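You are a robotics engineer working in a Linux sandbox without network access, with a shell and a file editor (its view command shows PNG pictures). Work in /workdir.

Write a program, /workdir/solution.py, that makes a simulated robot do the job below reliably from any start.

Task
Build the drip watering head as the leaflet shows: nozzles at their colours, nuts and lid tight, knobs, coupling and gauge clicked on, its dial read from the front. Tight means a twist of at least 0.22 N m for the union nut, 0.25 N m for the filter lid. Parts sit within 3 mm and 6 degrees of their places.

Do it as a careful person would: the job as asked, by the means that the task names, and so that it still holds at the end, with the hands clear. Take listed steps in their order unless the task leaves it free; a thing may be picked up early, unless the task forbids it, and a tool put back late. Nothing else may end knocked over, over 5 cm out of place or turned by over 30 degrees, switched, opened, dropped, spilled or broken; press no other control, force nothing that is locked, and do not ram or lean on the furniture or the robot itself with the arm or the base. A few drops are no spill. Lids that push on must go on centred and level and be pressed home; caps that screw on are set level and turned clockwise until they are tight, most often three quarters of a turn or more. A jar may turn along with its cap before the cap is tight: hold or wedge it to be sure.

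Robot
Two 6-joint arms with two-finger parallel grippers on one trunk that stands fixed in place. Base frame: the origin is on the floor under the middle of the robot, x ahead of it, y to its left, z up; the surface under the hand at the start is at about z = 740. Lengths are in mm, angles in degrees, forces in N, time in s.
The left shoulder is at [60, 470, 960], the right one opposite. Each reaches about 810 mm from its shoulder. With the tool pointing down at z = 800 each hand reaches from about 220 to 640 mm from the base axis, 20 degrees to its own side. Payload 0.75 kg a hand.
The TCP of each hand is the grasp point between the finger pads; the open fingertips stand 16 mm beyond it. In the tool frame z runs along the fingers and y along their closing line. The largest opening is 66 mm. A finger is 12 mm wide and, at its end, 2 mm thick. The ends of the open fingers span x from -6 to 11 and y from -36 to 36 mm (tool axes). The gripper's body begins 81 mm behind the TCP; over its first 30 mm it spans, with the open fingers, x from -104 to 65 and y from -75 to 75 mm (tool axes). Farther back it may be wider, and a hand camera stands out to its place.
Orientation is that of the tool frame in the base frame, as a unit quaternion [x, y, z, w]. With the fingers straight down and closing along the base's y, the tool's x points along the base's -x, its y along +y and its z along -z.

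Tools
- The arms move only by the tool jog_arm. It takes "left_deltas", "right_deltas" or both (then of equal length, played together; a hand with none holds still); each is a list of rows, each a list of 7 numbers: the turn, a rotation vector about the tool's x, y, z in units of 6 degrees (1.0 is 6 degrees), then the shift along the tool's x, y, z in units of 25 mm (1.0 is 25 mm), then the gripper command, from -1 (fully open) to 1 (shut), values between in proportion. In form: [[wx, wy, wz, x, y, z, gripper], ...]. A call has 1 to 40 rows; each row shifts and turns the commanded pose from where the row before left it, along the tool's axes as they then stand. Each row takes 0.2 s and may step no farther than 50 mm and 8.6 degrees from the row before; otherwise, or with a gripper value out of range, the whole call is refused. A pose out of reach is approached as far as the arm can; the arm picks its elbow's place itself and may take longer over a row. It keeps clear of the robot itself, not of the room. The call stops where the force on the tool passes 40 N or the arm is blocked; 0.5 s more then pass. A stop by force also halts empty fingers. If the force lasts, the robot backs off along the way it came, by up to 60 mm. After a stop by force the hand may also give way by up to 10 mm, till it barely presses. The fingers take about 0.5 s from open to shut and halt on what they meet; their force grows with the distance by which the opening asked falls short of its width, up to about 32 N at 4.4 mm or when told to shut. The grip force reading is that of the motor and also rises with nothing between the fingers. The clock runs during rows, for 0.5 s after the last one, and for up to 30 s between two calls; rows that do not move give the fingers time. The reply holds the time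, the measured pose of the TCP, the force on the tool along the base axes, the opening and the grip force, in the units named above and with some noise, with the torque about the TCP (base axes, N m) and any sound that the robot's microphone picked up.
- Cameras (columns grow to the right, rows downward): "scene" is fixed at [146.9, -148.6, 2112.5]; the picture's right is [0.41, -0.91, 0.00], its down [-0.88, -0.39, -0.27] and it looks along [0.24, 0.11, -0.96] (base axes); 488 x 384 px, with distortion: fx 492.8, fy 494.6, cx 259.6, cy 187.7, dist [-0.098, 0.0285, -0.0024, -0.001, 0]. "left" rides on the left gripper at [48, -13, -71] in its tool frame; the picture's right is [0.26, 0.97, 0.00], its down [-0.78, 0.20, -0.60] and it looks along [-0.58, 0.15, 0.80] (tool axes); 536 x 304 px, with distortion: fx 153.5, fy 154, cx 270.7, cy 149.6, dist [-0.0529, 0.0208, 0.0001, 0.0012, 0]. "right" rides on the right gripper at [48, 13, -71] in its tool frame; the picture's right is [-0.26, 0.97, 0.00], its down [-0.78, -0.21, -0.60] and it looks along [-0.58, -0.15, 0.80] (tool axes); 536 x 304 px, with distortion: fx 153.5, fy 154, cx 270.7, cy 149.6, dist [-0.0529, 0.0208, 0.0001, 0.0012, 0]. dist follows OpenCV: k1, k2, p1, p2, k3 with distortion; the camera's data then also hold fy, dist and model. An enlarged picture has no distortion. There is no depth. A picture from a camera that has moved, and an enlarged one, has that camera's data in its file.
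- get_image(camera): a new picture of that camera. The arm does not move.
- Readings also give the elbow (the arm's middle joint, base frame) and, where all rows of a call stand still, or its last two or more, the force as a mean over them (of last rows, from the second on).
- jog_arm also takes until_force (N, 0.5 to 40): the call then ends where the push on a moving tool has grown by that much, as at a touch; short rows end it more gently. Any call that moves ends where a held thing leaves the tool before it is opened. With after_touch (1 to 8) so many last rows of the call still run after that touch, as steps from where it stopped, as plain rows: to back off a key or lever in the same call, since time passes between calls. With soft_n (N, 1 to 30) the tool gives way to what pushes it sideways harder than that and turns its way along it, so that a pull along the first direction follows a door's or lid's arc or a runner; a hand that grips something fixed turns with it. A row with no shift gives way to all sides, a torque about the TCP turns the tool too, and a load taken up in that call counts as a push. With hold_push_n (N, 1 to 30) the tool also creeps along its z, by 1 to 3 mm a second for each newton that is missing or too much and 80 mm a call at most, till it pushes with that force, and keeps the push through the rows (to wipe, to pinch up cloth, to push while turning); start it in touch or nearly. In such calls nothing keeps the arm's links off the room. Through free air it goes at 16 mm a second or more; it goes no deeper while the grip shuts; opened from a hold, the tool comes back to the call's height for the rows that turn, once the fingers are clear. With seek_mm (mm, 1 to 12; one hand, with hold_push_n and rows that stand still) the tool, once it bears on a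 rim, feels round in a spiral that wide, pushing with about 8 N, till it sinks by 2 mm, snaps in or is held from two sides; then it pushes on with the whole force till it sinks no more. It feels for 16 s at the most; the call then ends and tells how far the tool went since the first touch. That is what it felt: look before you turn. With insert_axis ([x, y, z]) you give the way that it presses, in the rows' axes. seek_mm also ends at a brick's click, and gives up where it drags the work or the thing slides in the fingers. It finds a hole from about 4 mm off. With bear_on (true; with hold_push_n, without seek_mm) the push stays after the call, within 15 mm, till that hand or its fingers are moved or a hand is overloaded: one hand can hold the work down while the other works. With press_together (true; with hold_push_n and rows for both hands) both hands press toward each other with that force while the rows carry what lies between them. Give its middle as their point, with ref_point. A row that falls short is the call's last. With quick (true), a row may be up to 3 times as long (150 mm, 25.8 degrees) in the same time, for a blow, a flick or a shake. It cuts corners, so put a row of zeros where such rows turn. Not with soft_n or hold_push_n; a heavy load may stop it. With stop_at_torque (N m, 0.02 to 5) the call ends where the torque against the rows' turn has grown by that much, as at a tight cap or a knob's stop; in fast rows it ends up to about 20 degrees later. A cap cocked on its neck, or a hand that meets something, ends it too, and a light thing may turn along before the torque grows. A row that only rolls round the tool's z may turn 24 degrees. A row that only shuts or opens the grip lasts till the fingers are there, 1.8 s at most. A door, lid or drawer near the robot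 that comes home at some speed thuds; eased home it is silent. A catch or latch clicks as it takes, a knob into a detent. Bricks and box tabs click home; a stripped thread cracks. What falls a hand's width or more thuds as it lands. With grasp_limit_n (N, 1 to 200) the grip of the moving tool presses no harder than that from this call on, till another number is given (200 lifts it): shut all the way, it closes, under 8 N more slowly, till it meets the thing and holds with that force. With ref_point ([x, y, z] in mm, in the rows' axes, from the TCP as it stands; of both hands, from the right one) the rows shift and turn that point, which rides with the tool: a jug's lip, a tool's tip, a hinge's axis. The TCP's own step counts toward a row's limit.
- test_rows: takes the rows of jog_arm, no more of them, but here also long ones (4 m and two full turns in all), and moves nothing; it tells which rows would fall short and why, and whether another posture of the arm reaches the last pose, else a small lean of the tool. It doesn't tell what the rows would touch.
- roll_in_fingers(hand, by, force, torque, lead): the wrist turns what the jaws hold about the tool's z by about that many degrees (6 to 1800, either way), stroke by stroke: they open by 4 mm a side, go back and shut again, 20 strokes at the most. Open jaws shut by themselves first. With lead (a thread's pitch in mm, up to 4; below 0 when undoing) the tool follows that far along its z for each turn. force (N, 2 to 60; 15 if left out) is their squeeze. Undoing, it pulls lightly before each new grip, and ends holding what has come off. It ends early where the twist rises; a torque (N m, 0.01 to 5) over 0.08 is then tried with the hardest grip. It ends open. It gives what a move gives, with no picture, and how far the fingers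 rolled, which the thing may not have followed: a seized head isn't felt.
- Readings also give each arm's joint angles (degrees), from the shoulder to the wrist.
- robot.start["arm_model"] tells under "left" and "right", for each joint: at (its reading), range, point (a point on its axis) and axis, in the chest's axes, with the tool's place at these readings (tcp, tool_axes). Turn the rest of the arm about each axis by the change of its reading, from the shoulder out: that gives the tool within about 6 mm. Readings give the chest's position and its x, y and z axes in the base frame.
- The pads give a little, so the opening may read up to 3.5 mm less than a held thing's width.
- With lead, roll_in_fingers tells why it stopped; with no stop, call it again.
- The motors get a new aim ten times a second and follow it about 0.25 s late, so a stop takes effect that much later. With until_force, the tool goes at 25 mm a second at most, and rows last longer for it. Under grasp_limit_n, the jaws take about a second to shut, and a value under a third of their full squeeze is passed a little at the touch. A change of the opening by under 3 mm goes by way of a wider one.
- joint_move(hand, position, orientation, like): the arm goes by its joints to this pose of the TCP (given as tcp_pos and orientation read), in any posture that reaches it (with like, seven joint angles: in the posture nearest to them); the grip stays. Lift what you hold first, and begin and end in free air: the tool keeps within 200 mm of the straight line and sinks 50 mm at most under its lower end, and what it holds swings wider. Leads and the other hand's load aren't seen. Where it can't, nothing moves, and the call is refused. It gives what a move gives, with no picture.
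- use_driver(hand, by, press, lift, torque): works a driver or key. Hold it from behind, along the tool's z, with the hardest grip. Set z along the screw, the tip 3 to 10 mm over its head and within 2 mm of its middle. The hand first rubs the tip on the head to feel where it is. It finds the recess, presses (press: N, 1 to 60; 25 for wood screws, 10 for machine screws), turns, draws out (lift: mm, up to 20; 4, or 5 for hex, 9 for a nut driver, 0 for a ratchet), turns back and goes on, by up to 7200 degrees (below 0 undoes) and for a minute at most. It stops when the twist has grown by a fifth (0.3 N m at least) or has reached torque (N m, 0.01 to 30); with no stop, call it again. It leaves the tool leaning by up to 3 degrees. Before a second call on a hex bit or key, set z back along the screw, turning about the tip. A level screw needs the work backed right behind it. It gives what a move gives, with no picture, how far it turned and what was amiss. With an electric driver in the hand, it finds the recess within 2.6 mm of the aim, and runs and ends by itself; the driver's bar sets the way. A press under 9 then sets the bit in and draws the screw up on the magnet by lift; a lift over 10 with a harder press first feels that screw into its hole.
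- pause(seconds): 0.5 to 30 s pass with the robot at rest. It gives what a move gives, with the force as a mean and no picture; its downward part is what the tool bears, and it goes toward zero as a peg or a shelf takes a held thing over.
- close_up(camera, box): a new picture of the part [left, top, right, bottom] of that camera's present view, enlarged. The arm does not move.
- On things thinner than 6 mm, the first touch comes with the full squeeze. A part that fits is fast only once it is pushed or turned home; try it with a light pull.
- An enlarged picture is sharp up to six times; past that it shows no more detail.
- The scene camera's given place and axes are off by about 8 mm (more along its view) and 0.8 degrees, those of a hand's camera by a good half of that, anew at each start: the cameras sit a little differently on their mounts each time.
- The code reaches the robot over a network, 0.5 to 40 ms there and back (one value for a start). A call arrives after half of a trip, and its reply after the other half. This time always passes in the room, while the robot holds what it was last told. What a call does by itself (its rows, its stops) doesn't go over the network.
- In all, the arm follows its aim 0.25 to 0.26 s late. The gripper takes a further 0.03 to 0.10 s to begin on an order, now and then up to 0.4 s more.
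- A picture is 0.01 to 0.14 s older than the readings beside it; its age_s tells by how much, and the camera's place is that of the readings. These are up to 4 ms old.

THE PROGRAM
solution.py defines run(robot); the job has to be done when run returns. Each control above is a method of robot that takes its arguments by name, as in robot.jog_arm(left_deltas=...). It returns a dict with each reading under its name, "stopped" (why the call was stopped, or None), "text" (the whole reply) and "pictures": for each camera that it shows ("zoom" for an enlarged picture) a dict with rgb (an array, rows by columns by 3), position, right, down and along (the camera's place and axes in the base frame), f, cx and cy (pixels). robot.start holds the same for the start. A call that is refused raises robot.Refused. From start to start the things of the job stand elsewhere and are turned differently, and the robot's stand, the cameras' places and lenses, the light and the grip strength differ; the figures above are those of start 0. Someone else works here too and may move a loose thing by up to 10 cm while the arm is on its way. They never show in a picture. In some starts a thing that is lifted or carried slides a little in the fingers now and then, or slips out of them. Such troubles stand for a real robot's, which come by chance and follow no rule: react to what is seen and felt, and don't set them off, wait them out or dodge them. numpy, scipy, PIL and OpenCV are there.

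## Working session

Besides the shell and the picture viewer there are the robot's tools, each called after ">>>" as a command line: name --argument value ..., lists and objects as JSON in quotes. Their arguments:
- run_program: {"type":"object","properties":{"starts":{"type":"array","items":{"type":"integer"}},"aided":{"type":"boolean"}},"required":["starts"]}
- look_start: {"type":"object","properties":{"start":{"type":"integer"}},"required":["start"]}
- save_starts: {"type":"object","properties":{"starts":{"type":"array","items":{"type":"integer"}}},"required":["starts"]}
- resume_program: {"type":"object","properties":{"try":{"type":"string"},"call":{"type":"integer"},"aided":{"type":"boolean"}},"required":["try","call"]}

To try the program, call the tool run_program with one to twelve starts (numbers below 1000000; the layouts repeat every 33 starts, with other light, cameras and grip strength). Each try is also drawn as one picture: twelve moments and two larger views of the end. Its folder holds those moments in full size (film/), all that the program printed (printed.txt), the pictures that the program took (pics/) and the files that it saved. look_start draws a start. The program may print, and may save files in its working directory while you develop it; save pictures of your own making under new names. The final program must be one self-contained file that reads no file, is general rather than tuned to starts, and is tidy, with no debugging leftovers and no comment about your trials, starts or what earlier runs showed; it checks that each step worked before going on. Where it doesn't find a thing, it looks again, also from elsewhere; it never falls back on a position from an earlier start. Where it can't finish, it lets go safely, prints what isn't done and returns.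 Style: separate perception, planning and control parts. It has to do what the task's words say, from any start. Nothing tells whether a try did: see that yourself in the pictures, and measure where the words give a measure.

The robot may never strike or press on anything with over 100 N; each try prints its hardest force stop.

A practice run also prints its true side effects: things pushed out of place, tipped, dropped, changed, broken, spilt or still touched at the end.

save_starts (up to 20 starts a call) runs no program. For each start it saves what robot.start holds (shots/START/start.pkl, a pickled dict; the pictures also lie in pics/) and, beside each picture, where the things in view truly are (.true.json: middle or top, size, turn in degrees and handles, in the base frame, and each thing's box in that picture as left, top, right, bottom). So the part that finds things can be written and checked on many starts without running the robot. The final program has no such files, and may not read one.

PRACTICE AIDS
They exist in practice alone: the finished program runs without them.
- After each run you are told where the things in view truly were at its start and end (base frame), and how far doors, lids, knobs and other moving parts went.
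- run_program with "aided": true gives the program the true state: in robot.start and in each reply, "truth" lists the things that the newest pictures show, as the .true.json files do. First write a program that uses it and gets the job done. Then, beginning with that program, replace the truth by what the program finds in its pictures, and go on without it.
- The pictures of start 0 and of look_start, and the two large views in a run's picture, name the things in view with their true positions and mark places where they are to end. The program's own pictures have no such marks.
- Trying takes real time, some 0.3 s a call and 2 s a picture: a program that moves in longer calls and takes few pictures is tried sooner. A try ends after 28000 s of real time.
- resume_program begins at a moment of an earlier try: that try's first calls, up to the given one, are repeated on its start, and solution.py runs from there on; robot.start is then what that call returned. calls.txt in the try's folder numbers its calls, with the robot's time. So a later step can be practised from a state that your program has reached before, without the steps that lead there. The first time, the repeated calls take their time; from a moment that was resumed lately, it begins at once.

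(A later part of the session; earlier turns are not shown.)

```bash
cd /workdir && ls && wc -l src/* && cat src/10_geometry* src/20_models*
```

```text
__pycache__
build.sh
dev
old
pics
runs
shots
solution.py
src
src_029
src_032
src_033
src_034
start0
   178 src/10_geometry.py
   273 src/20_models.py
   182 src/30_vision.py
   261 src/35_finding.py
    85 src/37_fallen.py
   106 src/40_calibration.py
   408 src/50_planning.py
   289 src/60_control.py
   224 src/70_lookout.py
   295 src/80_skills.py
   155 src/90_job.py
  2456 total
"""Builds the drip watering head that the leaflet shows.

Lengths are in mm, angles in degrees and forces in N. A pose is a 4 x 4 matrix in the base frame.
The parts of this file: geometry, models, perception, planning, control, the job.
"""
import contextlib
import copy
import itertools
import re
from collections import Counter
from dataclasses import dataclass, field

import cv2
import numpy as np
from scipy.spatial import ConvexHull
from scipy.spatial.distance import cdist
from scipy.spatial.transform import Rotation

cv2.setNumThreads(1)

HANDS = ("left", "right")
UP = np.array([0.0, 0.0, 1.0])


class Trouble(Exception):
    """A step did not work; the caller may try again."""


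# ======================================================================================
# Geometry
# ======================================================================================

def rot(vector):
    """The rotation matrix of a rotation vector."""
    return cv2.Rodrigues(np.radians(np.asarray(vector, float)))[0]


def rotvec(matrix):
    return Rotation.from_matrix(matrix).as_rotvec(degrees=True)


def pose(place=(0, 0, 0), turn=np.eye(3)):
    result = np.eye(4)
    result[:3, :3], result[:3, 3] = turn, place
    return result


def flat_pose(x, y, z, yaw=0.0):
    return pose((x, y, z), rot(UP * yaw))


def inverse(a):
    return pose(-a[:3, :3].T @ a[:3, 3], a[:3, :3].T)


def carry(a, points):
    return np.asarray(points, float) @ a[:3, :3].T + a[:3, 3]


def shifted(a, by):
    return pose(a[:3, 3] + by, a[:3, :3])


def moved(a, twist):
    """The pose shifted by twist[:3] and turned about its own origin by twist[3:], in base axes."""
    return pose(a[:3, 3] + twist[:3], rot(twist[3:]) @ a[:3, :3])


def twist_between(a, b):
    return np.r_[b[:3, 3] - a[:3, 3], rotvec(b[:3, :3] @ a[:3, :3].T)]


def length(vector):
    return np.linalg.norm(vector, axis=-1)


def unit(vector):
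    return vector / (length(vector)[..., None] + 1e-12)


def heading(vector):
    return np.degrees(np.arctan2(vector[1], vector[0]))


def wrap(angle):
    return (angle + 180) % 360 - 180


def turn_onto(a, b):
    """The shortest rotation vector that takes direction a to direction b."""
    axis = np.cross(a, b)
    return unit(axis) * np.degrees(np.arctan2(length(axis), a @ b))


def angle_between(a, b):
    return np.degrees(np.arctan2(length(np.cross(a, b)), a @ b))


def swing(axis, a, b):
    """The angle about an axis that brings direction a nearest to direction b."""
    return np.degrees(np.arctan2(np.cross(a, b) @ axis, a @ b - (a @ axis) * (b @ axis)))


def tool_turn(yaw, pitch=0.0):
    """Fingers down, pitched forward toward the heading yaw, with the camera behind them."""
    return rot(UP * yaw) @ rot((0, -pitch, 0)) @ np.diag([-1.0, 1.0, -1.0])


class Kinematics:
    """One arm's chain of six joints."""

    JOINTS = [0, 1, 3, 4, 5, 6]
    REACH = 600.0

    def __init__(self, model, chest):
        self.zero = np.array(model["at"])[self.JOINTS]
        self.limits = np.array(model["range"])[self.JOINTS]
        self.points = np.array(model["point"])[self.JOINTS] + chest
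        self.axes = unit(np.array(model["axis"])[self.JOINTS])
        self.tool = pose(model["tcp"] + chest, Rotation.from_matrix(np.transpose(model["tool_axes"])).as_matrix())
        self.shoulder, self.sense = self.points[1], np.sign(self.axes[5] @ self.tool[:3, 2])
        self.wrist = carry(inverse(self.tool), self.points[4])
        links = self.points[[2, 4]] - self.points[[1, 2]]
        self.links, self.bend = length(links), angle_between(*links)
        self.errors = np.zeros(6)       # about how far the joints lie from their readings

    def chain(self, angles):
        """The tool's pose, and a point and the direction of each joint's axis."""
        frame, points, axes = np.eye(4), [], []
        for axis, point, angle in zip(self.axes, self.points, angles - self.zero):
            points.append(carry(frame, point))
            axes.append(frame[:3, :3] @ axis)
            turn = rot(axis * angle)
            frame = frame @ pose(point - turn @ point, turn)
        return frame @ self.tool, np.array(points), np.array(axes)

    def forward(self, angles):
        return self.chain(angles)[0]

    def jacobian(self, angles, local=(0, 0, 0)):
        """The tool's pose, and the twist of a point of the tool for one degree of each joint."""
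        tool, points, axes = self.chain(angles)
        return tool, np.vstack([np.radians(np.cross(axes, carry(tool, local) - points)).T, axes.T])

    def span(self, goal):
        """How far the wrist is from the shoulder in a pose."""
        return length(carry(goal, self.wrist) - self.shoulder)

    def backward(self, goal):
        """The joint angles for a pose; None near a joint's end, a stretched elbow or a straight wrist."""
        wrist, span, (upper, lower) = carry(goal, self.wrist), self.span(goal), self.links
        if not 200 < span < self.REACH:
            return None
        angles = self.zero.copy()
        angles[2] += np.degrees(np.arccos((span ** 2 - upper ** 2 - lower ** 2) / (2 * upper * lower))) - self.bend
        for joint in (0, 1):
            _, points, axes = self.chain(angles)
            angles[joint] += swing(axes[joint], points[4] - points[joint], wrist - points[joint])
        _, points, _ = self.chain(angles)
        angles[4] = angle_between(points[4] - points[2], goal[:3, 2])
        if angles[4] < 10:
            return None
        for joint, column in ((3, 2), (5, 0)):
            tool, _, axes = self.chain(angles)
            angles[joint] = wrap(angles[joint] + swing(axes[joint], tool[:3, column], goal[:3, column]))
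        tool, jacobian = self.jacobian(angles)
        angles += np.linalg.solve(jacobian, twist_between(tool, goal))
        return angles if ((angles > self.limits[:, 0] + 8) & (angles < self.limits[:, 1] - 8)).all() else None

    def weight_torques(self, angles):
        """About how many N m the arm's own weight puts on each joint."""
        tool, points, axes = self.chain(angles)
        middles = [0.3 * points[1] + 0.7 * points[2], (points[2] + points[4]) / 2, carry(tool, (-15, 0, -130))]
        torques = np.zeros(6)
        for joint, first in ((1, 0), (2, 1), (3, 2), (4, 2)):
            arm = np.sum(middles[first:] - points[joint], axis=0)
            torques[joint] = np.cross(arm, -0.0088 * UP) @ axes[joint]
        return torques


# ======================================================================================
# Models: the shapes of the hand, the plate and the parts
# ======================================================================================

TABLE, TABLE_FRONT = 740.0, 190.0
BOARD = TABLE + 8.0
STAND_FRONT, STAND_TOP = 180.0, 845.0       # the robot's own stand


class Shape:
    """The edges that a thing shows in a picture, and the cylinders that it fills."""

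    def __init__(self):
        self.circles, self.walls, self.pipes, self.lines, self.cylinders = [], [], [], [], []
        self.rims = []      # circles that show at one height on the eye's side and at another beyond

    def add_post(self, x, y, sections, circles):
        """An upright round thing: sections are (radius, z, radius, z), circles (radius, z)."""
        for r0, z0, r1, z1 in sections:
            self.walls.append((x, y, r0, z0, r1, z1))
            self.cylinders.append((x, y, z0, x, y, z1, min(r0, r1)))
        self.circles += [(x, y, z, r) for r, z in circles]

    def add_pipe(self, a, b, radius):
        self.pipes.append((np.array(a, float), np.array(b, float), radius))
        self.cylinders.append((*a, *b, radius))

    def add_lines(self, *corners):
        self.lines += [(np.array(a, float), np.array(b, float)) for a, b in zip(corners, corners[1:])]

    def solids(self, at):
        """Rows of (one end, other end, radius) in the base frame."""
        c = np.array(self.cylinders, float).reshape(-1, 7)
        return np.c_[carry(at, c[:, :3]), carry(at, c[:, 3:6]), c[:, 6]]

    def edges(self, eye, step):
        """Points on the edges as seen from the eye, and the edges' directions there."""
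        points, directions, lines = [], [], list(self.lines)
        for x, y, near, far, r in [(x, y, z, z, r) for x, y, z, r in self.circles] + self.rims:
            a = np.linspace(0, 2 * np.pi, max(6, int(2 * np.pi * r / step)), endpoint=False)
            z = np.where(eye[0] * np.cos(a) + eye[1] * np.sin(a) > r, near, far)
            points.append(np.stack([x + r * np.cos(a), y + r * np.sin(a), z], 1))
            directions.append(np.stack([-np.sin(a), np.cos(a), 0 * a], 1))
        for x, y, r0, z0, r1, z1 in self.walls:
            to_eye = eye - (x, y, z0)
            cosine = (r0 + to_eye[2] * (r1 - r0) / (z1 - z0)) / (np.hypot(*to_eye[:2]) + 1e-9)
            for side in (-1, 1) if abs(cosine) < 1 else ():
                a = np.arctan2(to_eye[1], to_eye[0]) + side * np.arccos(cosine)
                out = np.array([np.cos(a), np.sin(a), 0])
                lines.append((r0 * out + (x, y, z0), r1 * out + (x, y, z1)))
        for a, b, r in self.pipes:
            axis = unit(b - a)
            to_eye = eye - a - axis * ((eye - a) @ axis)
            cosine = min(r / length(to_eye), 1)
            for side in (-1, 1):
                out = cosine * unit(to_eye) + side * np.sqrt(1 - cosine ** 2) * np.cross(axis, unit(to_eye))
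                lines.append((a + r * out, b + r * out))
        for a, b in lines:
            count = max(1, int(length(b - a) / step))
            points.append(a + ((np.arange(count) + 0.5) / count)[:, None] * (b - a))
            directions.append(np.tile(unit(b - a), (count, 1)))
        return np.vstack(points), np.vstack(directions)


# One finger in tool axes, with y counted outward from half the opening: z, x from, x to, y from, y to.
FINGER = [(16, -1.2, 8.5, 0, 2.1), (-30, -17.6, 18, 4.4, 21.7), (-47, -23, 26.5, 6, 26), (-81, -26, 26, 7, 28)]
FINGERTIP, PAD = np.array([3.6, 0.0, 16.0]), np.array([3.6, 0.0, 13.0])
FINGER_CORNERS = np.array([[(x, y, z) for x in (x0, x1) for y in (y0, y1)] for z, x0, x1, y0, y1 in FINGER])
FINGER_PLANES = [np.unique(ConvexHull(np.vstack(pair)).equations.round(5), axis=0)
                 for pair in zip(FINGER_CORNERS, FINGER_CORNERS[1:])]


def lattice(*spans):
    """The points of a lattice, given (from, to, count) for each axis."""
    return np.array(list(itertools.product(*[np.linspace(*span) for span in spans])))


FINGER_SKIN = np.vstack([lattice((x0, x1, 5), (y0, y1, 3), (z, z, 1))
                         for z in (16, 12, 8, 3, -3, -10, -18, -27, -37, -47, -60, -72)
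                         for x0, x1, y0, y1 in [[np.interp(z, *np.array(FINGER)[::-1, [0, k]].T) for k in (1, 2, 3, 4)]]])
HAND_SKIN = np.vstack([lattice((-42, 42, 7), (-75, 75, 11), (-81, -111, 2)),
                       lattice((-104, 65, 13), (-35, 35, 6), (-81, -111, 2)),
                       lattice((32, 64, 3), (-33, 33, 5), (-66, -66, 1)),
                       lattice((-45, 45, 4), (-45, 45, 4), (-140, -220, 3))])


def finger_skin(gap):
    """Points all over both fingers, in tool axes."""
    return np.vstack([(FINGER_SKIN + (0, gap / 2, 0)) * (1, side, 1) for side in (-1, 1)])


def finger_shape(gap):
    """The straight outlines of the open fingertips, in tool axes."""
    shape = Shape()
    for side in (-1, 1):
        for line in ([(0.0, -0.08, 16), (7.3, -0.08, 16)], [(-1.87, 0.1, 14.2), (-14.05, 3.44, -20)],
                     [(8.92, 2.91, 14.08), (13.45, 12.32, -8)]):
            shape.add_lines(*[(x, side * (gap / 2 + y), z) for x, y, z in line])
    return shape


# The plate's frame lies on the table under its middle, with the labels toward -y.
PLATE_SIZE = np.array([119.4, 99.5, 15.0])
COLUMNS = (-78.0, 0.0, 78.0)
LABEL_ROW, OUTLET_ROW, VALVE_ROW, REAR_ROW = -86.8, -58.3, 1.7, 65.7


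def plate_shape():
    shape, (w, d, top), pipe = Shape(), PLATE_SIZE, 27.35
    for x in COLUMNS:
        shape.add_post(x, OUTLET_ROW, [(13.0, top, 13.0, 46.3), (13.25, 46.3, 13.25, 56.4)],
                       [(13.0, top), (13.25, 46.3), (13.25, 56.4), (10.65, 56.4)])
        shape.add_post(x, VALVE_ROW, [(14.95, top, 14.95, 47.25), (3.5, 47.25, 3.5, 58.1)],
                       [(14.95, top), (14.95, 47.25), (3.5, 47.25), (3.5, 58.1)])
        shape.add_pipe((x, OUTLET_ROW, pipe), (x, VALVE_ROW, pipe), 9.0)
        shape.add_lines((x + 27.8, -96.3, top), (x + 27.8, -77.2, top), (x - 27.8, -77.2, top), (x - 27.8, -96.3, top))
    for x, body, shoulder, stud, end in ((-78, 15.65, 45.55, 7.3, 63.6), (78, 13.6, 45.45, 4.4, 57.6)):
        shape.add_post(x, REAR_ROW, [(body, top, body, shoulder), (stud, shoulder, stud, end)],
                       [(body, top), (body, shoulder), (stud, shoulder), (stud, end)])
    shape.add_post(0, REAR_ROW, [(28.8, top, 28.8, 61.4), (23.65, 61.4, 23.65, 78.4)],
                   [(28.8, top), (28.8, 61.4), (23.65, 78.4), (20.55, 78.4)])
    for y in (VALVE_ROW, REAR_ROW):
        shape.add_pipe((-78, y, pipe), (78, y, pipe), 11.05)
    shape.add_pipe((0, VALVE_ROW, pipe), (0, REAR_ROW, pipe), 11.05)
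    shape.add_lines(*[(x * w, y * d, top - 0.5) for x, y in ((-1, -1), (1, -1), (1, 1), (-1, 1), (-1, -1))])
    return shape


PLATE = plate_shape()
PLATE_CORNERS = np.array([(-1, -1, 1), (1, -1, 1), (1, 1, 1), (-1, 1, 1)]) * PLATE_SIZE
LABEL_CORNERS = lattice((-28, 28, 2), (LABEL_ROW - 10, LABEL_ROW + 10, 2), (PLATE_SIZE[2], PLATE_SIZE[2], 1))
PLATE_HULL = np.vstack([PLATE_CORNERS, PLATE_CORNERS * (1, 1, 0), lattice((-98, 98, 2), (-75, 95, 2), (80, 80, 1))])
PLATE_POSTS = [(x, y, r) for x, y, z0, _, _, z1, r in PLATE.cylinders if z0 == PLATE_SIZE[2] and r < 20]


def lathe(profile, circles):
    """A round part from its outline and its visible circles, both as (radius, z)."""
    shape = Shape()
    shape.add_post(0, 0, [(*a, *b) for a, b in zip(profile, profile[1:]) if b[1] > a[1]], circles)
    return shape


def circle(radius, z, count=16):
    a = np.linspace(0, 2 * np.pi, count, endpoint=False)
    return np.c_[radius * np.cos(a), radius * np.sin(a), np.full(count, z)]


def thin_ring(outer, inner, height):
    """A ring of which only the silhouette counts."""
    shape, corners = Shape(), circle((outer + inner) / 2, height / 2, 12)
    shape.rims = [(0, 0, 0.8, height - 0.8, outer), (0, 0, height - 0.8, 0.8, inner)]
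    shape.cylinders = [(*a, *b, 1.5) for a, b in zip(corners, np.roll(corners, 1, 0))]
    return shape


@dataclass(eq=False)
class Kind:
    """A kind of part. Its frame lies in the middle of its underside."""
    name: str
    colour: str
    shape: Shape
    grip_width: float
    grip_height: float      # of the fingertips over its underside
    squeeze: float
    steepest: float         # how far the tool may lean while it puts the part on
    raised: float = 0.0     # how high its holder keeps it over the board
    reversible: bool = False
    shiny: bool = False     # its sides mirror the table

    def __post_init__(self):
        rings = {(r, z) for _, _, z, r in self.shape.circles} | {w[k:k + 2] for w in self.shape.walls for k in (2, 4)}
        rings |= {(rim[4], z) for rim in self.shape.rims for z in rim[2:4]}
        self.hull = np.vstack([circle(r, z) for r, z in sorted(rings)])
        self.radius, self.height = self.hull[:, 0].max(), self.hull[:, 2].max()
        self.middle = UP * self.height / 2

    def resting(self, x, y, level, turn=np.eye(3)):
        """The pose in which it rests on a level with its middle over a place."""
        dx, dy, _ = turn @ self.middle
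        return pose((x - dx, y - dy, level - (self.hull @ turn[2]).min()), turn)


NOZZLE_SHAPE = lathe([(10, 0), (10, 6.8), (6.4, 6.8), (6.4, 32.5), (2.9, 35), (2.9, 43), (2.2, 46)],
                     [(10, 6.8), (2.2, 46)])
NOZZLES = {colour: Kind(colour + " nozzle", colour, NOZZLE_SHAPE, 12.8, 21, 20, 35) for colour in ("red", "blue", "yellow")}
SCREEN = Kind("filter screen", "grey",
              lathe([(14, 0), (14, 47.5)], [(14, z) for z in (0.5, 5, 15, 19, 29, 33, 43)] + [(13, 48), (10.3, 48)]),
              28, 38, 20, 35, reversible=True, shiny=True)
GASKET = Kind("filter gasket", "red", thin_ring(29, 24.3, 4), 4, 1.5, 10, 20, raised=7, reversible=True)
LID = Kind("filter lid", "green", lathe([(28.9, 0.5), (28.9, 29)], [(24.3, 0.5), (28.45, 0.9), (28.45, 30)]), 57.8, 14, 200, 30)
COUPLING = Kind("hose coupling", "yellow",
                lathe([(14.7, 0), (14.7, 20.3), (12.6, 20.3), (12.6, 30.5), (6.3, 34), (6.3, 48), (5, 52.8)],
                      [(14.6, 0), (14.4, 20.3), (12.6, 30.5), (5.1, 52.8), (3.6, 52.8)]), 25, 24, 200, 30)
GAUGE = Kind("pressure gauge", "grey",
             lathe([(11, 0), (11, 16), (21.7, 16), (21.7, 31)], [(11, 0.3), (21.7, 16), (21.1, 32), (19.6, 32)]),
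             43.4, 19, 200, 30, shiny=True)
KNOB = Kind("valve knob", "green", lathe([(14.4, 2), (14.4, 16.5)], [(4.4, 0.1), (13.95, 0.1), (14, 18)]), 27.8, 6, 200, 35)
SEAL = Kind("rubber seal", "red", lathe([(9.8, 1), (9.8, 4)], [(9.8, 0.9), (8.8, 5), (4.9, 5)]),
            20, 2.6, 6, 20, raised=7, reversible=True)
NUT = Kind("union nut", "grey", lathe([(18.2, 0.5), (18.2, 15)], [(13.4, 0.5), (17.3, 0.7), (17.35, 16.1), (7.5, 16.1)]),
           35.6, 4, 200, 30)
GASKET_WALL = 26.6          # the middle of the gasket's wall lies this far from its axis
RINGS = (SEAL, GASKET)
# How a part is pressed from above: the opening of the fingers, and the height of their tips on it.
PRESSED = {COUPLING: (16, 33), GAUGE: (0.5, 32), KNOB: (0.5, 18), GASKET: (50.5, 4), SEAL: (5, 5)}
KINDS = [SCREEN, GASKET, LID, COUPLING, GAUGE, KNOB, SEAL, NUT, *NOZZLES.values()]
KITS = ((GASKET, LID, COUPLING, GAUGE), (KNOB, SEAL, NUT, *NOZZLES.values()))       # each is laid out on a board


WELL_SEEN = 0.62


@dataclass(eq=False)
class Part:
    kind: Kind
    pose: np.ndarray
    score: float = 1.0      # how well it was seen
    dial: float = 0.0       # by how much a gauge's dial is turned in its frame

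    @property
    def centre(self):
        return carry(self.pose, self.kind.middle)

    @property
    def hull(self):
        return carry(self.pose, self.kind.hull)

    @property
    def solids(self):
        return self.kind.shape.solids(self.pose)

    @property
    def upright(self):
        return self.pose[2, 2] > 0.7

    def carried(self, by):
        return Part(self.kind, by @ self.pose, self.score, self.dial)


@dataclass(eq=False)
class Seat:
    """Where a part belongs on the plate. The heights are those of the part's underside."""
    kind: Kind
    x: float
    y: float
    rim: float              # where it first meets the plate's fitting
    rest: float             # how far the hand takes it down
    home: float             # where it ends
    fastening: str = "none"
    height: float = None    # where the part is now, if it is there
    turned: float = 0.0     # how far it has been screwed on
    high_side: float = None     # the heading in which a gasket hangs on the neck
    fast: bool = False      # clicked on, tight or lying flat
    done: bool = False

    def empty(self):
        self.height, self.turned, self.high_side, self.fast, self.done = None, 0.0, None, False, False

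    def at(self, z, yaw=0.0):
        return flat_pose(self.x, self.y, z, yaw)


def leaflet_steps(colours):
    """The seats in the order of the leaflet, given the colours of the three labels."""
    return ([Seat(SCREEN, 0, REAR_ROW, 78.4, 42.0, 42.0), Seat(GASKET, 0, REAR_ROW, 78.4, 77.4, 61.4),
             Seat(LID, 0, REAR_ROW, 78.4, 75.0, 66.0, "screw"), Seat(COUPLING, -78, REAR_ROW, 63.6, 45.3, 45.7, "click"),
             Seat(GAUGE, 78, REAR_ROW, 57.6, 45.5, 46.0, "click")]
            + [Seat(KNOB, x, VALVE_ROW, 58.1, 47.3, 48.0, "click") for x in COLUMNS]
            + [Seat(SEAL, x, OUTLET_ROW, 56.4, 54.6, 46.0) for x in COLUMNS]
            + [Seat(NOZZLES[colour], x, OUTLET_ROW, 56.4, 51.0, 51.0) for x, colour in zip(COLUMNS, colours)]
            + [Seat(NUT, x, OUTLET_ROW, 97.0, 54.5, 48.3, "screw") for x in COLUMNS])
```

```bash
cd /workdir && cat src/60_control*
```

```text
# ======================================================================================
# Control
# ======================================================================================

class Stopped(Trouble):
    """The robot ended a move by itself."""


class Arm:
    """Moves one hand to true poses, allowing for the give and the friction of its joints."""

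    SCATTER = np.array([0.08, 0.15, 0.15, 0.12, 0.12, 0.15])    # degrees by which a small step may miss
    REVERSAL = np.array([0.4, 4.0, 1.5, 0.4, 0.4, 0.4])         # how much worse it is where it turns back
    STIFFNESS = np.array([0.75, 4.6, 4.0, 0.18, 0.65, 0.18])    # N m per degree

    def __init__(self, body, hand):
        self.body, self.hand, self.chain = body, hand, body.calibration.arms[hand]
        self.lens = body.robot.start["pictures"][hand]
        self.grip, self.load, self.load_gap = -1.0, None, 0.0      # the load is a part in the tool's frame
        self.read(body.robot.start)
        self.forget_command()

    def read(self, reply):
        """Takes the readings; the pose is told more finely than the joint angles, so both are used."""
        angles = np.array(reply[self.hand + "_joint angles"])[Kinematics.JOINTS]
        tool, jacobian = self.chain.jacobian(angles)
        noise = np.array([0.1] * 3 + [0.06] * 3)
        jacobian, miss = jacobian / noise[:, None], twist_between(tool, read_pose(reply, self.hand)) / noise
        self.angles = angles + np.linalg.solve(jacobian.T @ jacobian + np.eye(6) / 0.04 ** 2, jacobian.T @ miss)
        self.gap, self.force = reply[self.hand + "_finger_gap"], length(reply[self.hand + "_wrist_force"])

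    def forget_command(self):
        self.command, self.lead, self.way = self.angles.copy(), np.zeros(6), np.zeros(6)

    @property
    def true_angles(self):
        return self.angles + self.body.calibration.joint_errors(self.hand, self.angles)

    @property
    def tool(self):
        return self.chain.forward(self.true_angles)

    @property
    def camera(self):
        return self.tool @ self.body.calibration.mount(self.hand)

    @property
    def held(self):
        return self.load.carried(self.tool)

    @property
    def holding(self):
        return self.load is not None and self.gap > max(self.load_gap - 6, 0.4 * self.load_gap)

    def trail(self, angles, way):
        """How far the joints stay behind their command when they have last moved that way."""
        load = self.chain.weight_torques(angles)[1]
        friction = np.array([0.13, 0.17 + 0.08 * load, 0.28, 0.11, 0.18, 0.1])
        return way * friction + (0, 0.55 - 0.13 * load, 0, 0, 0, 0)

    def rows_to(self, command):
        """One row, or as many as it takes, to a command for the joints."""
        step = inverse(self.chain.forward(self.command)) @ self.chain.forward(command)
        turn = rotvec(step[:3, :3])
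        if length(turn) > 8.4 or length(step[:3, 3]) > 49:
            return self.rows_to((self.command + command) / 2) + self.rows_to(command)
        self.command = command
        return [[*(turn / 6), *(step[:3, 3] / 25), self.grip]]

    def still(self, count):
        return [[0.0] * 6 + [self.grip]] * count

    def rows_through(self, postures, give=0):
        """Rows that take the joints through true angles."""
        rows, last = [], self.angles
        for true in postures:
            angles = self.body.calibration.read_angles(self.hand, true)
            self.way = np.where(abs(angles - last) > 0.015, np.sign(angles - last), self.way)
            rows += self.rows_to(angles + self.lead + self.trail(angles, self.way) + give)
            last = angles
        return rows

    def posture(self, goal):
        angles = self.chain.backward(goal)
        if angles is None:
            raise Trouble(f"the {self.hand} hand cannot reach {goal[:3, 3].round()}")
        return angles

    def way_through(self, corners, pace):
        """Postures through the given ones, about `pace` mm apart, with a soft start and end."""
        corners = np.array([self.true_angles, *corners])
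        tools = [self.chain.forward(angles) for angles in corners]
        steps = [max(length(twist_between(a, b)[:3]) / pace, 1e-6) for a, b in zip(tools, tools[1:])]
        marks = np.r_[0, np.cumsum(np.maximum(steps, np.abs(np.diff(corners, axis=0)).max(1) / 7))]
        count = int(marks[-1]) + 1 + 2 * (marks[-1] > 0.3)
        speeds = np.minimum(np.minimum(np.arange(count) + 1.5, count - np.arange(count) - 0.3), 3)
        if speeds.max() * marks[-1] > 1.15 * speeds.sum():
            speeds = np.insert(speeds, count // 2, speeds.max())
        stops = np.cumsum(speeds) / speeds.sum() * marks[-1]
        return np.column_stack([np.interp(stops, marks, joint) for joint in corners.T])

    def straight(self, goals):
        """Postures on straight lines through the goals."""
        corners, postures = [self.tool, *goals], []
        for a, b in zip(corners, corners[1:]):
            twist = twist_between(a, b)
            count = int(max(length(twist[:3]) / 15, length(twist[3:]) / 5)) + 1
            postures += [self.posture(moved(a, twist * k / count)) for k in range(1, count + 1)]
        return postures

    def relax(self):
        """Rows that take the strain off the shoulder and the elbow, which would otherwise creep on."""
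        way = self.way * (1, 0, 0, 1, 1, 1)
        command = self.command + self.trail(self.angles, way) - self.trail(self.angles, self.way)
        self.way = way
        return self.still(1) + self.rows_to(command)

    def learn_lead(self, share):
        """Beyond its trail, a joint that has just moved shows the lead that it needs."""
        self.lead += share * (self.command - self.angles - self.trail(self.angles, self.way) - self.lead)

    def move(self, *goals, pace=30.0, rest=True):
        self.body.move({self: self.straight(goals)}, pace, rest)

    def nudge(self, goal, point, slack):
        """One small step of those joints that help to bring a point of the tool to its place in the goal.

        `slack` is the twist by which it may miss. Returns False where no step is worth making.
        """
        tool, jacobian = self.chain.jacobian(self.true_angles, point)
        jacobian = jacobian / np.array(slack)[:, None]
        miss = twist_between(tool @ pose(point), goal @ pose(point)) / slack
        risk = ((jacobian * self.SCATTER) ** 2).sum(0)
        best, step = miss @ miss - 1, None
        for use in itertools.product((0, 1), repeat=6):
            part = jacobian * use
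            trial = np.linalg.solve(part.T @ part + np.eye(6) * 1e-3, part.T @ miss)
            cost = length(miss - part @ trial) ** 2 + risk @ (use * np.where(trial * self.way > 0, 0.3, self.REVERSAL))
            if cost < best:
                best, step = cost, trial
        if step is None:
            return False
        way = np.where(step != 0, np.sign(step), self.way)
        command = self.command + step + self.trail(self.angles, way) - self.trail(self.angles, self.way)
        self.way = way
        rows = self.rows_to(command - 0.4 * step) + self.rows_to(command)
        self.body.play({self: rows + (self.relax() if step[1:3].any() else [])})
        self.learn_lead(0.4)
        return True

    def settle(self, goal, point=FINGERTIP, slack=(0.2, 0.2, 0.5, 0.5, 0.5, 1.0), tries=10):
        """Brings the tool to a pose near by; gives the twist that is left."""
        for _ in range(tries):
            if not self.nudge(goal, point, slack):
                break
        return twist_between(self.tool @ pose(point), goal @ pose(point))

    def creep(self, goal, push=0.0, point=FINGERTIP):
        """One slow move to a pose near by, where it may meet something; `push` is a further force downward."""
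        step = self.posture(goal) - self.true_angles
        worthwhile = abs(step) > self.SCATTER
        self.way = self.way * worthwhile
        postures = self.way_through([self.true_angles + step * worthwhile], 4)
        self.body.play({self: self.rows_through(postures, self.give_for(-push * UP, point))})

    def sink(self, goal, point=FINGERTIP):
        """Lowers the tool into a pose without passing it, and presses little if something is in the way."""
        aim = 2.5
        for _ in range(4):
            above = carry(self.tool, point)[2] - carry(goal, point)[2]
            if above < 0.5:
                break
            aim = aim if above > aim + 3 else max(min(0, aim - 0.7 * above), -1.5)
            self.creep(shifted(goal, UP * aim))

    def ease(self, push=0.0):
        """Rows that take all strain off the arm where it stands, but for a push downward."""
        self.way = np.zeros(6)
        command = self.angles + self.lead + self.trail(self.angles, self.way) + self.give_for(-push * UP, FINGERTIP)
        return self.rows_to((self.command + command) / 2) + self.rows_to(command)

    @property
    def rolled(self):
        """The last joint's angle, counted clockwise as seen from above."""
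        return self.chain.sense * self.angles[5]

    @property
    def roll_lag(self):
        return self.chain.sense * self.command[5] - self.rolled

    def roll(self, by, step, **options):
        """Turns the last joint on; tells whether it went all the way."""
        count = int(np.ceil(abs(by) / step))
        self.command = self.command + np.eye(6)[5] * self.chain.sense * by
        rows = [[0, 0, by / count / 6, 0, 0, 0, self.grip]] * count
        stopped = self.body.call("jog_arm", **{self.hand + "_deltas": rows}, **options)["stopped"]
        if stopped:
            self.forget_command()
        return not stopped

    def give_for(self, force, point):
        """By how much the joints must be commanded on to push with a force at a point of the tool."""
        _, jacobian = self.chain.jacobian(self.true_angles, point)
        return np.degrees(jacobian[:3]).T @ force / 1000 / self.STIFFNESS

    def open_to(self, gap, **options):
        self.grip = float(np.clip(1 - gap / 33, -1, 1))
        return self.body.play({self: self.still(1)}, **options)

    def picture(self, box):
        box = [int(round(side)) for side in box]
        return self.body.robot.close_up(camera=self.hand, box=box)["pictures"]["zoom"]

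    def look(self, points, border=6):
        """An enlarged view of the hand's camera that takes in the points."""
        camera, lens = self.camera, self.lens
        local = carry(inverse(camera), points)
        flat = (local[:, :2] / np.maximum(local[:, 2:], 1)).clip(-2, 2)
        r2, (k1, k2) = (flat ** 2).sum(1, keepdims=True).clip(max=4), lens["dist"][:2]
        pixels = flat * (1 + k1 * r2 + k2 * r2 ** 2) * lens["f"] + (lens["cx"], lens["cy"])
        size = np.array(lens["rgb"].shape[1::-1])
        low, high = (pixels.min(0) - border).clip(0, size), (pixels.max(0) + border).clip(0, size)
        half = size / 2 * np.clip(((high - low) / size).max(), 1 / 6, 1)
        middle = ((low + high) / 2).clip(half, size - half)
        return View(self.picture([*(middle - half), *(middle + half)]), camera, self.tool, self.gap)


class Body:
    """The robot: both arms and what is known of them."""

    def __init__(self, robot):
        self.robot, self.calibration = robot, Calibration(robot.start)
        self.arms = {hand: Arm(self, hand) for hand in HANDS}
        self.latched = False        # whether a catch was last heard to take, not to come off

    def call(self, name, **arguments):
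        try:
            reply = getattr(self.robot, name)(**arguments)
        except self.robot.Refused as refusal:
            for arm in self.arms.values():
                arm.forget_command()
            raise Trouble(f"{name} was refused: {refusal}") from refusal
        for arm in self.arms.values():
            arm.read(reply)
        sounds = " ".join(line for line in reply["text"].split("\n") if line.startswith("heard"))
        for sound in re.findall("snap|click|pop", sounds):
            self.latched = sound != "pop"
        return reply

    def play(self, rows, **options):
        """Plays rows for one arm or both; a stop is a trouble."""
        count = max(map(len, rows.values()))
        rows = {arm: some + arm.still(count - len(some)) for arm, some in rows.items()}
        for first in range(0, count, 40):
            deltas = {arm.hand + "_deltas": np.array(some[first:first + 40]).tolist() for arm, some in rows.items()}
            reply = self.call("jog_arm", **deltas, **options)
            if reply["stopped"]:
                for arm in rows:
                    arm.forget_command()
                raise Stopped(reply["stopped"])
        for arm in rows:
            if arm.load and not arm.holding:
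                raise Trouble(f"the {arm.load.kind.name} slipped out of the hand")
        return reply

    def move(self, postures, pace=30.0, rest=True):
        """Moves one arm or both at once, each through its own postures."""
        self.play({arm: arm.rows_through(arm.way_through(some, pace)) + (arm.relax() if rest else [])
                   for arm, some in postures.items()})
        for arm in postures:
            arm.learn_lead(0.8)

    def travel(self, goals, room):
        """Takes hands over all things into their poses; a hand with no goal goes out of the way first."""
        for arm in self.arms.values():
            if arm not in goals and length((arm.tool - parking(arm.chain))[:3, 3]) > 40:
                self.move({arm: self.way(arm, parking(arm.chain), room)})
        self.move({arm: self.way(arm, goal, room) for arm, goal in goals.items()},
                  pace=22 if any(arm.load for arm in goals) else 32)

    @staticmethod
    def way(arm, goal, room):
        skin = np.vstack([finger_skin(arm.gap)[::3], HAND_SKIN[::2]] + ([arm.load.hull] if arm.load else []))
        return room.way(arm.chain, arm.tool, goal, skin)

    def park(self, room):
        self.travel({arm: parking(arm.chain) for arm in self.arms.values()}, room)
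```

```bash
cd /workdir && cat src/80_skills*
```

```text
# ======================================================================================
# Control: what the hands do
# ======================================================================================

class Hands:
    """Takes parts, puts them on and fastens them."""

    FINE = (0.3, 0.3, 1.5, 1, 1, 2)
    FEWEST_DEGREES = 700        # a thread that jams sooner is cocked, and is turned back
    PECKS = [(0, 0), (0, 0), (0.9, 0), (-0.9, 0), (0, 0.9), (0, -0.9), (1.2, 1.2), (-1.2, -1.2), (1.2, -1.2), (-1.2, 1.2)]

    def __init__(self, body, bench, lookout, planner):
        self.body, self.bench, self.lookout, self.planner = body, bench, lookout, planner

    def travel(self, arm, goal):
        self.body.travel({arm: goal}, Room(self.bench))

    # --- Taking and putting down ------------------------------------------------------

    def approach(self, part, transfer):
        """Brings the open hand over a part; tells whether the part is as the transfer expects it."""
        arm, before, dial = self.body.arms[transfer.hand], part.pose, part.dial
        tool = part.pose @ transfer.twist @ inverse(transfer.hold)
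        arm.grip = 1 - (66 if part.kind is GASKET else transfer.gap) / 33
        self.travel(arm, shifted(tool, UP * (part.hull[:, 2].max() + 40 - carry(tool, FINGERTIP)[2])))
        if not self.lookout.see_part(arm, part, 24):
            self.bench.loose.remove(part)
            self.bench.last_seen[part.kind] = part.centre
            self.lookout.take_parts(arm.look(around(part.centre, 110, 0, 0)))
            self.lookout.search(part.centre, 2)
            return False
        change, tool = twist_between(before, part.pose), part.pose @ transfer.twist @ inverse(transfer.hold)
        same = length(change[:3]) < 8 and length(change[3:]) < 6 and abs(wrap(part.dial - dial)) < 5
        return same and reach_cost(arm.chain, tool) < np.inf and arm.chain.span(tool) < arm.chain.REACH - 9

    def push_gasket(self, arm, part, grasp, side):
        """Pushes the gasket against the boss of its holder, which leaves room for a finger on one side."""
        def centred():
            return shifted(grasp(), -side * (GASKET_WALL + 0.8) * part.pose[:3, 1] - 0.8 * UP)

        arm.move(shifted(centred(), 10 * UP), pace=15)
        self.lookout.see_part(arm, part, 4)
        arm.settle(shifted(centred(), 7 * UP), slack=(0.6, 0.6, 2, 1, 1, 2), tries=4)
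        arm.sink(centred())
        out = side * part.pose[:3, 1]
        arm.creep(shifted(centred(), 9.5 * out))
        arm.move(shifted(centred(), 5 * out), shifted(centred(), 5 * out + 10 * UP), pace=6)
        part.pose = shifted(part.pose, 2 * out)

    def pick(self, part, transfer):
        arm, kind = self.body.arms[transfer.hand], part.kind
        part.pose, part.dial = part.pose @ transfer.twist, part.dial - heading(transfer.twist[:, 0])

        def grasp():
            return part.pose @ inverse(transfer.hold)

        side = np.sign(inverse(transfer.hold)[1, 3])
        if kind is GASKET and angle_between(part.pose[:3, 2], UP) < 6 and part.pose[2, 3] > BOARD + 0.5:
            self.push_gasket(arm, part, grasp, side)
        arm.grip = 1 - transfer.gap / 33
        clear = max(part.hull[:, 2].max() - carry(grasp(), FINGERTIP)[2], 0)
        arm.move(shifted(grasp(), UP * (clear + 8)), pace=15)
        if not self.lookout.see_part(arm, part, 10 if kind is GASKET else 6):
            raise Trouble(f"the {kind.name} is not seen any more")
        arm.settle(shifted(grasp(), UP * (clear + 5)), slack=self.FINE if kind in RINGS else (0.7, 0.7, 2, 1, 1, 2), tries=5)
        arm.sink(grasp())
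        hold = inverse(arm.tool) @ part.pose
        arm.open_to(0, grasp_limit_n=kind.squeeze)
        self.body.call("pause", seconds=0.5)
        if not kind.grip_width - 4.5 < arm.gap < kind.grip_width + 2.5 or arm.gap < 2:
            raise Trouble(f"the fingers closed to {arm.gap:.0f} mm on the {kind.name}")
        hold[1, 3] = np.sign(hold[1, 3]) * GASKET_WALL if kind is GASKET else 0
        self.bench.loose.remove(part)
        arm.load, arm.load_gap = Part(kind, hold, dial=part.dial), arm.gap
        arm.move(shifted(arm.tool, 22 * UP), pace=6)
        self.lookout.see_held(arm, sure=False)

    def let_go(self, arm, push=0.0):
        """Opens the fingers a little and lifts them clear of the part."""
        part, arm.load = arm.held, None
        self.body.play({arm: arm.ease(push)})
        arm.open_to(min(66, arm.load_gap + (6.5 if part.kind is GASKET else 9)))
        clear = part.hull[:, 2].max() - carry(arm.tool, FINGERTIP)[2]
        arm.move(shifted(arm.tool, UP * (clear + 22)), pace=10)

    def put_down(self, arm, target):
        """Sets the part that is in the hand on the table."""
        def tool():
            return target @ inverse(arm.load.pose)

        self.travel(arm, shifted(tool(), 25 * UP))
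        self.lookout.see_held(arm)
        arm.move(shifted(tool(), 8 * UP), pace=10)
        arm.settle(shifted(tool(), 7 * UP), arm.load.pose[:3, 3], slack=(3, 3, 2, 0.8, 0.8, 3), tries=3)
        for depth in (-4, -2, 0, 2, 4, 6, 8):
            arm.creep(shifted(tool(), -depth * UP))
            if arm.held.pose[2, 3] > target[2, 3] - depth + 2:
                break
        self.bench.loose.append(arm.held)
        self.let_go(arm)

    # --- Putting on -------------------------------------------------------------------

    def lower(self, arm, seat, base):
        """Takes the held part down an upright line through `base`; tells whether it got to its rest."""
        def height():
            return arm.held.pose[2, 3] - base[2, 3]

        def tool(z):
            return shifted(base, UP * z) @ inverse(arm.load.pose)

        if seat.kind in RINGS:
            tips = carry(inverse(arm.load.pose), finger_skin(arm.gap))[:, 2].min()
            rest = max(seat.rest, seat.rim + 0.7 - tips)
            arm.sink(tool(rest + 0.7), arm.load.pose[:3, 3])
            arm.settle(tool(rest), arm.load.pose[:3, 3], slack=(0.25, 0.25, 1, 1.5, 1.5, 3), tries=6)
            return height() < rest + 3
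        push, stalls, clicks, self.body.latched = 0, 0, seat.fastening == "click", False
        with contextlib.suppress(Stopped):
            for _ in range(40):
                was = height()
                step = 1 if push else stalls + (2.5 if clicks else np.clip((was - seat.rest) / 2, 2.5, 9))
                arm.creep(tool(max(was - step, seat.rest - 3)), push, arm.load.pose[:3, 3])
                gained, depth = was - height(), seat.rim - height()
                if depth < -1:      # still in the air, where a push would take the hand aside
                    stalls = stalls + 1 if gained < 0.8 else 0
                else:
                    push, stalls = push + (3 if gained < 0.8 else -min(push, 3) if gained > 2.5 else 0), 0
                if clicks and push and length((arm.held.pose - base)[:2, 3]) > 4.3:
                    return False
                hardest = 3 if not clicks else 6 if depth < 1 else 12 if depth < 3 else 24
                if self.body.latched or push > hardest or stalls > 3 or arm.force > 33 or height() < seat.rest - 4:
                    break
        return self.body.latched or height() < (seat.rim - 5 if clicks else min((seat.rim + seat.rest) / 2, seat.rest + 4))

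    def insert(self, arm, seat, target):
        """Puts the part that is in the hand on its seat."""
        plate = self.bench.plate.pose
        yaw = heading((inverse(plate) @ target)[:, 0])

        def place(z, offset=(0, 0)):
            return plate @ pose((*offset, 0)) @ seat.at(z, -arm.load.dial if seat.kind is GAUGE else yaw)

        def tool(z, offset=(0, 0)):
            return place(z, offset) @ inverse(arm.load.pose)

        def look(radius, fresh=False):
            self.lookout.see_held(arm)
            return self.lookout.see_plate(arm, arm.look(around(self.bench.place(seat, min(seat.rim, 80)), radius, 25, 5)), fresh)

        self.travel(arm, tool(seat.rim + 25))
        plate = look(65, fresh=True)
        for offset in self.PECKS[:2 if seat.kind in RINGS else None]:
            arm.move(tool(seat.rim + 5), pace=10)
            plate = look(42)
            arm.settle(tool(seat.rim + 3.5, offset), arm.load.pose[:3, 3], slack=self.FINE, tries=7)
            if self.lower(arm, seat, place(0, offset)):
                seat.height = seat.rest if seat.fastening == "screw" else seat.home
                self.let_go(arm, push=3 * (seat.fastening == "click"))
                seat.fast = seat.fastening == "click" and self.body.latched
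                return
            self.body.play({arm: arm.ease()})
        raise Trouble(f"the {seat.kind.name} does not go on")

    def press(self, seat):
        """Presses a part from above till it clicks, or a ring gently till it lies flat; gives the arm that did it."""
        hand, tool = self.planner.pressing(seat)
        arm, (gap, top) = self.body.arms[hand], PRESSED[seat.kind]
        arm.grip, clear = 1 - 52 / 33, 18 + seat.kind.height - top
        self.travel(arm, shifted(self.bench.plate.pose @ tool, (clear + 27) * UP))
        tool = self.lookout.see_plate(arm, arm.look(around(self.bench.place(seat, 55), 65, 25, 5)), fresh=True) @ tool
        arm.grip = 1 - gap / 33
        arm.move(shifted(tool, (clear + 5) * UP), pace=10)
        arm.settle(shifted(tool, (clear + 2) * UP), slack=(0.4, 0.4, 2, 2, 2, 3), tries=5)
        arm.sink(shifted(tool, 4 * UP))
        self.body.latched = False
        with contextlib.suppress(Stopped):
            for push in range(0, 4 if seat.kind in RINGS else 34, 3):
                arm.creep(shifted(tool, -UP), push)
                if self.body.latched or arm.force > 35:
                    break
        self.body.play({arm: arm.ease()})
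        arm.move(shifted(arm.tool, (clear + 22) * UP), pace=10)
        arm.open_to(52)
        seat.fast = self.body.latched
        return arm

    # --- Screwing ---------------------------------------------------------------------

    def screw(self, seat):
        """Turns a nut or a lid clockwise, stroke by stroke, till it is tight; gives the arm that did it."""
        arm, gap = self.body.arms[self.planner.screwing(self.bench.place(seat))], min(66, seat.kind.grip_width + 12)
        tips, plate = seat.home + (9 if seat.kind is LID else -1.5), self.bench.plate.pose

        def tool(z):
            place = carry(plate, (seat.x, seat.y, z + FINGERTIP[2]))
            return pose(place, tool_turn(heading(place - arm.chain.shoulder) + 150))

        def turn(stroke):
            arm.open_to(0, grasp_limit_n=200)
            if abs(arm.gap - seat.kind.grip_width) > 3.5:
                raise Trouble(f"the fingers closed to {arm.gap:.0f} mm on the {seat.kind.name}")
            begin = arm.rolled
            try:
                outcome = stroke()
            finally:
                seat.turned += arm.rolled - begin
            self.body.play({arm: arm.ease()})
            arm.open_to(gap)
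            return outcome

        arm.grip = 1 - gap / 33
        self.travel(arm, tool(seat.rest + 50))
        plate = self.lookout.see_plate(arm, arm.look(around(self.bench.place(seat, 55), 65, 25, 5)), fresh=True)
        arm.move(tool(seat.rest + seat.kind.height + 5), pace=15)
        plate = self.lookout.see_plate(arm, arm.look(around(self.bench.place(seat, 55), 50, 25, 5)))
        arm.settle(tool(seat.rest + seat.kind.height + 3), (0, 0, 16), slack=(0.5, 0.5, 2, 0.7, 0.7, 3), tries=5)
        arm.sink(tool(tips))
        for _ in range(6):
            arm.settle(tool(tips), (0, 0, 16), slack=(0.4, 0.4, 1.5, 0.7, 0.7, 5), tries=4)
            tight = turn(lambda: self.stroke(arm))
            if tight:
                break
            arm.roll(-150 - arm.rolled, 22)
        seat.fast = tight and seat.turned > self.FEWEST_DEGREES
        if seat.fast:
            seat.height = seat.home
        elif tight:
            for _ in range(int(seat.turned / 300) + 2):
                arm.roll(150 - arm.rolled, 22)
                turn(lambda: arm.roll(-300, 10))
            seat.turned = 0.0
        arm.move(shifted(arm.tool, UP * (seat.height + seat.kind.height + 22 - tips)), pace=10)
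        return arm

    @staticmethod
    def stroke(arm):
        """One stroke of the wrist; tells whether it ended in a firm twist, which shows in how far the wrist lags."""
        slack = arm.roll_lag
        while arm.rolled < 145:
            if arm.roll(150 - arm.rolled, 10, stop_at_torque=0.18) and arm.roll_lag - slack < 1.3:
                return False
            lags = [0, 0]
            while len(lags) < 11 and lags[-1] < 3.3 and (len(lags) < 5 or lags[-1] > 1.3) and arm.rolled < 168:
                arm.roll(2, 2)
                lags.append(arm.roll_lag)
            if max(lags[-3:]) > 1.75:
                return True
        return False

    # --- Shifting the plate -----------------------------------------------------------

    def drag(self, shift):
        """Both hands take a post of the plate each and slide it over the table."""
        grips = {self.body.arms[hand]: grip for hand, grip in self.planner.pulling_grips(shift).items()}
        tools, planned = {}, self.bench.plate.pose
        for arm, (_, gap) in grips.items():
            arm.grip = 1 - gap / 33
        self.body.travel({arm: shifted(tool, 70 * UP) for arm, (tool, _) in grips.items()}, Room(self.bench))
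        for arm, (tool, _) in grips.items():
            view = arm.look(around(carry(tool, FINGERTIP), 70, 10, 30))
            tools[arm] = self.lookout.see_plate(arm, view, fresh=not tools) @ inverse(planned) @ tool
            if length((tools[arm] - tool)[:3, 3]) > 20:
                raise Trouble("the plate has moved")
        self.body.move({arm: arm.straight([shifted(tool, 42 * UP)]) for arm, tool in tools.items()}, pace=15)
        for arm, tool in tools.items():
            arm.settle(shifted(tool, 40 * UP), slack=(0.8, 0.8, 3, 2, 2, 3), tries=3)
            arm.sink(tool)
            arm.grip = 1.0
        self.body.play({arm: arm.still(5) for arm in tools}, grasp_limit_n=200)
        try:
            self.pull(list(tools), shift)
        finally:
            for arm in tools:
                arm.lead = np.zeros(6)
            self.body.play({arm: arm.ease() for arm in tools})
            for arm, (_, gap) in grips.items():
                arm.grip = 1 - gap / 33
            self.body.play({arm: arm.still(3) for arm in tools})
            self.body.move({arm: [drawn_in(arm.chain, shifted(arm.tool, z * UP)) for z in (15, 35, 75)] for arm in tools}, pace=12)

    def pull(self, arms, shift):
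        """The arms learn from step to step by how much they must lead; a slight lift eases the plate."""
        starts, plate = {arm: arm.tool for arm in arms}, self.bench.plate
        count = int(length(shift) / 18) + 1
        for arm in arms:
            arm.lead += arm.give_for(3 * UP, FINGERTIP)
        for share in np.r_[np.arange(1, count + 1) / count, 1]:
            if min(arm.gap for arm in arms) < 20:
                break
            self.body.move({arm: [arm.posture(shifted(starts[arm], share * shift))] for arm in arms}, pace=8, rest=False)
            x, y, _ = np.mean([(arm.tool - starts[arm])[:3, 3] for arm in arms], axis=0)
            self.bench.plate = Mark(plate.x + x, plate.y + y, TABLE, plate.yaw)
```

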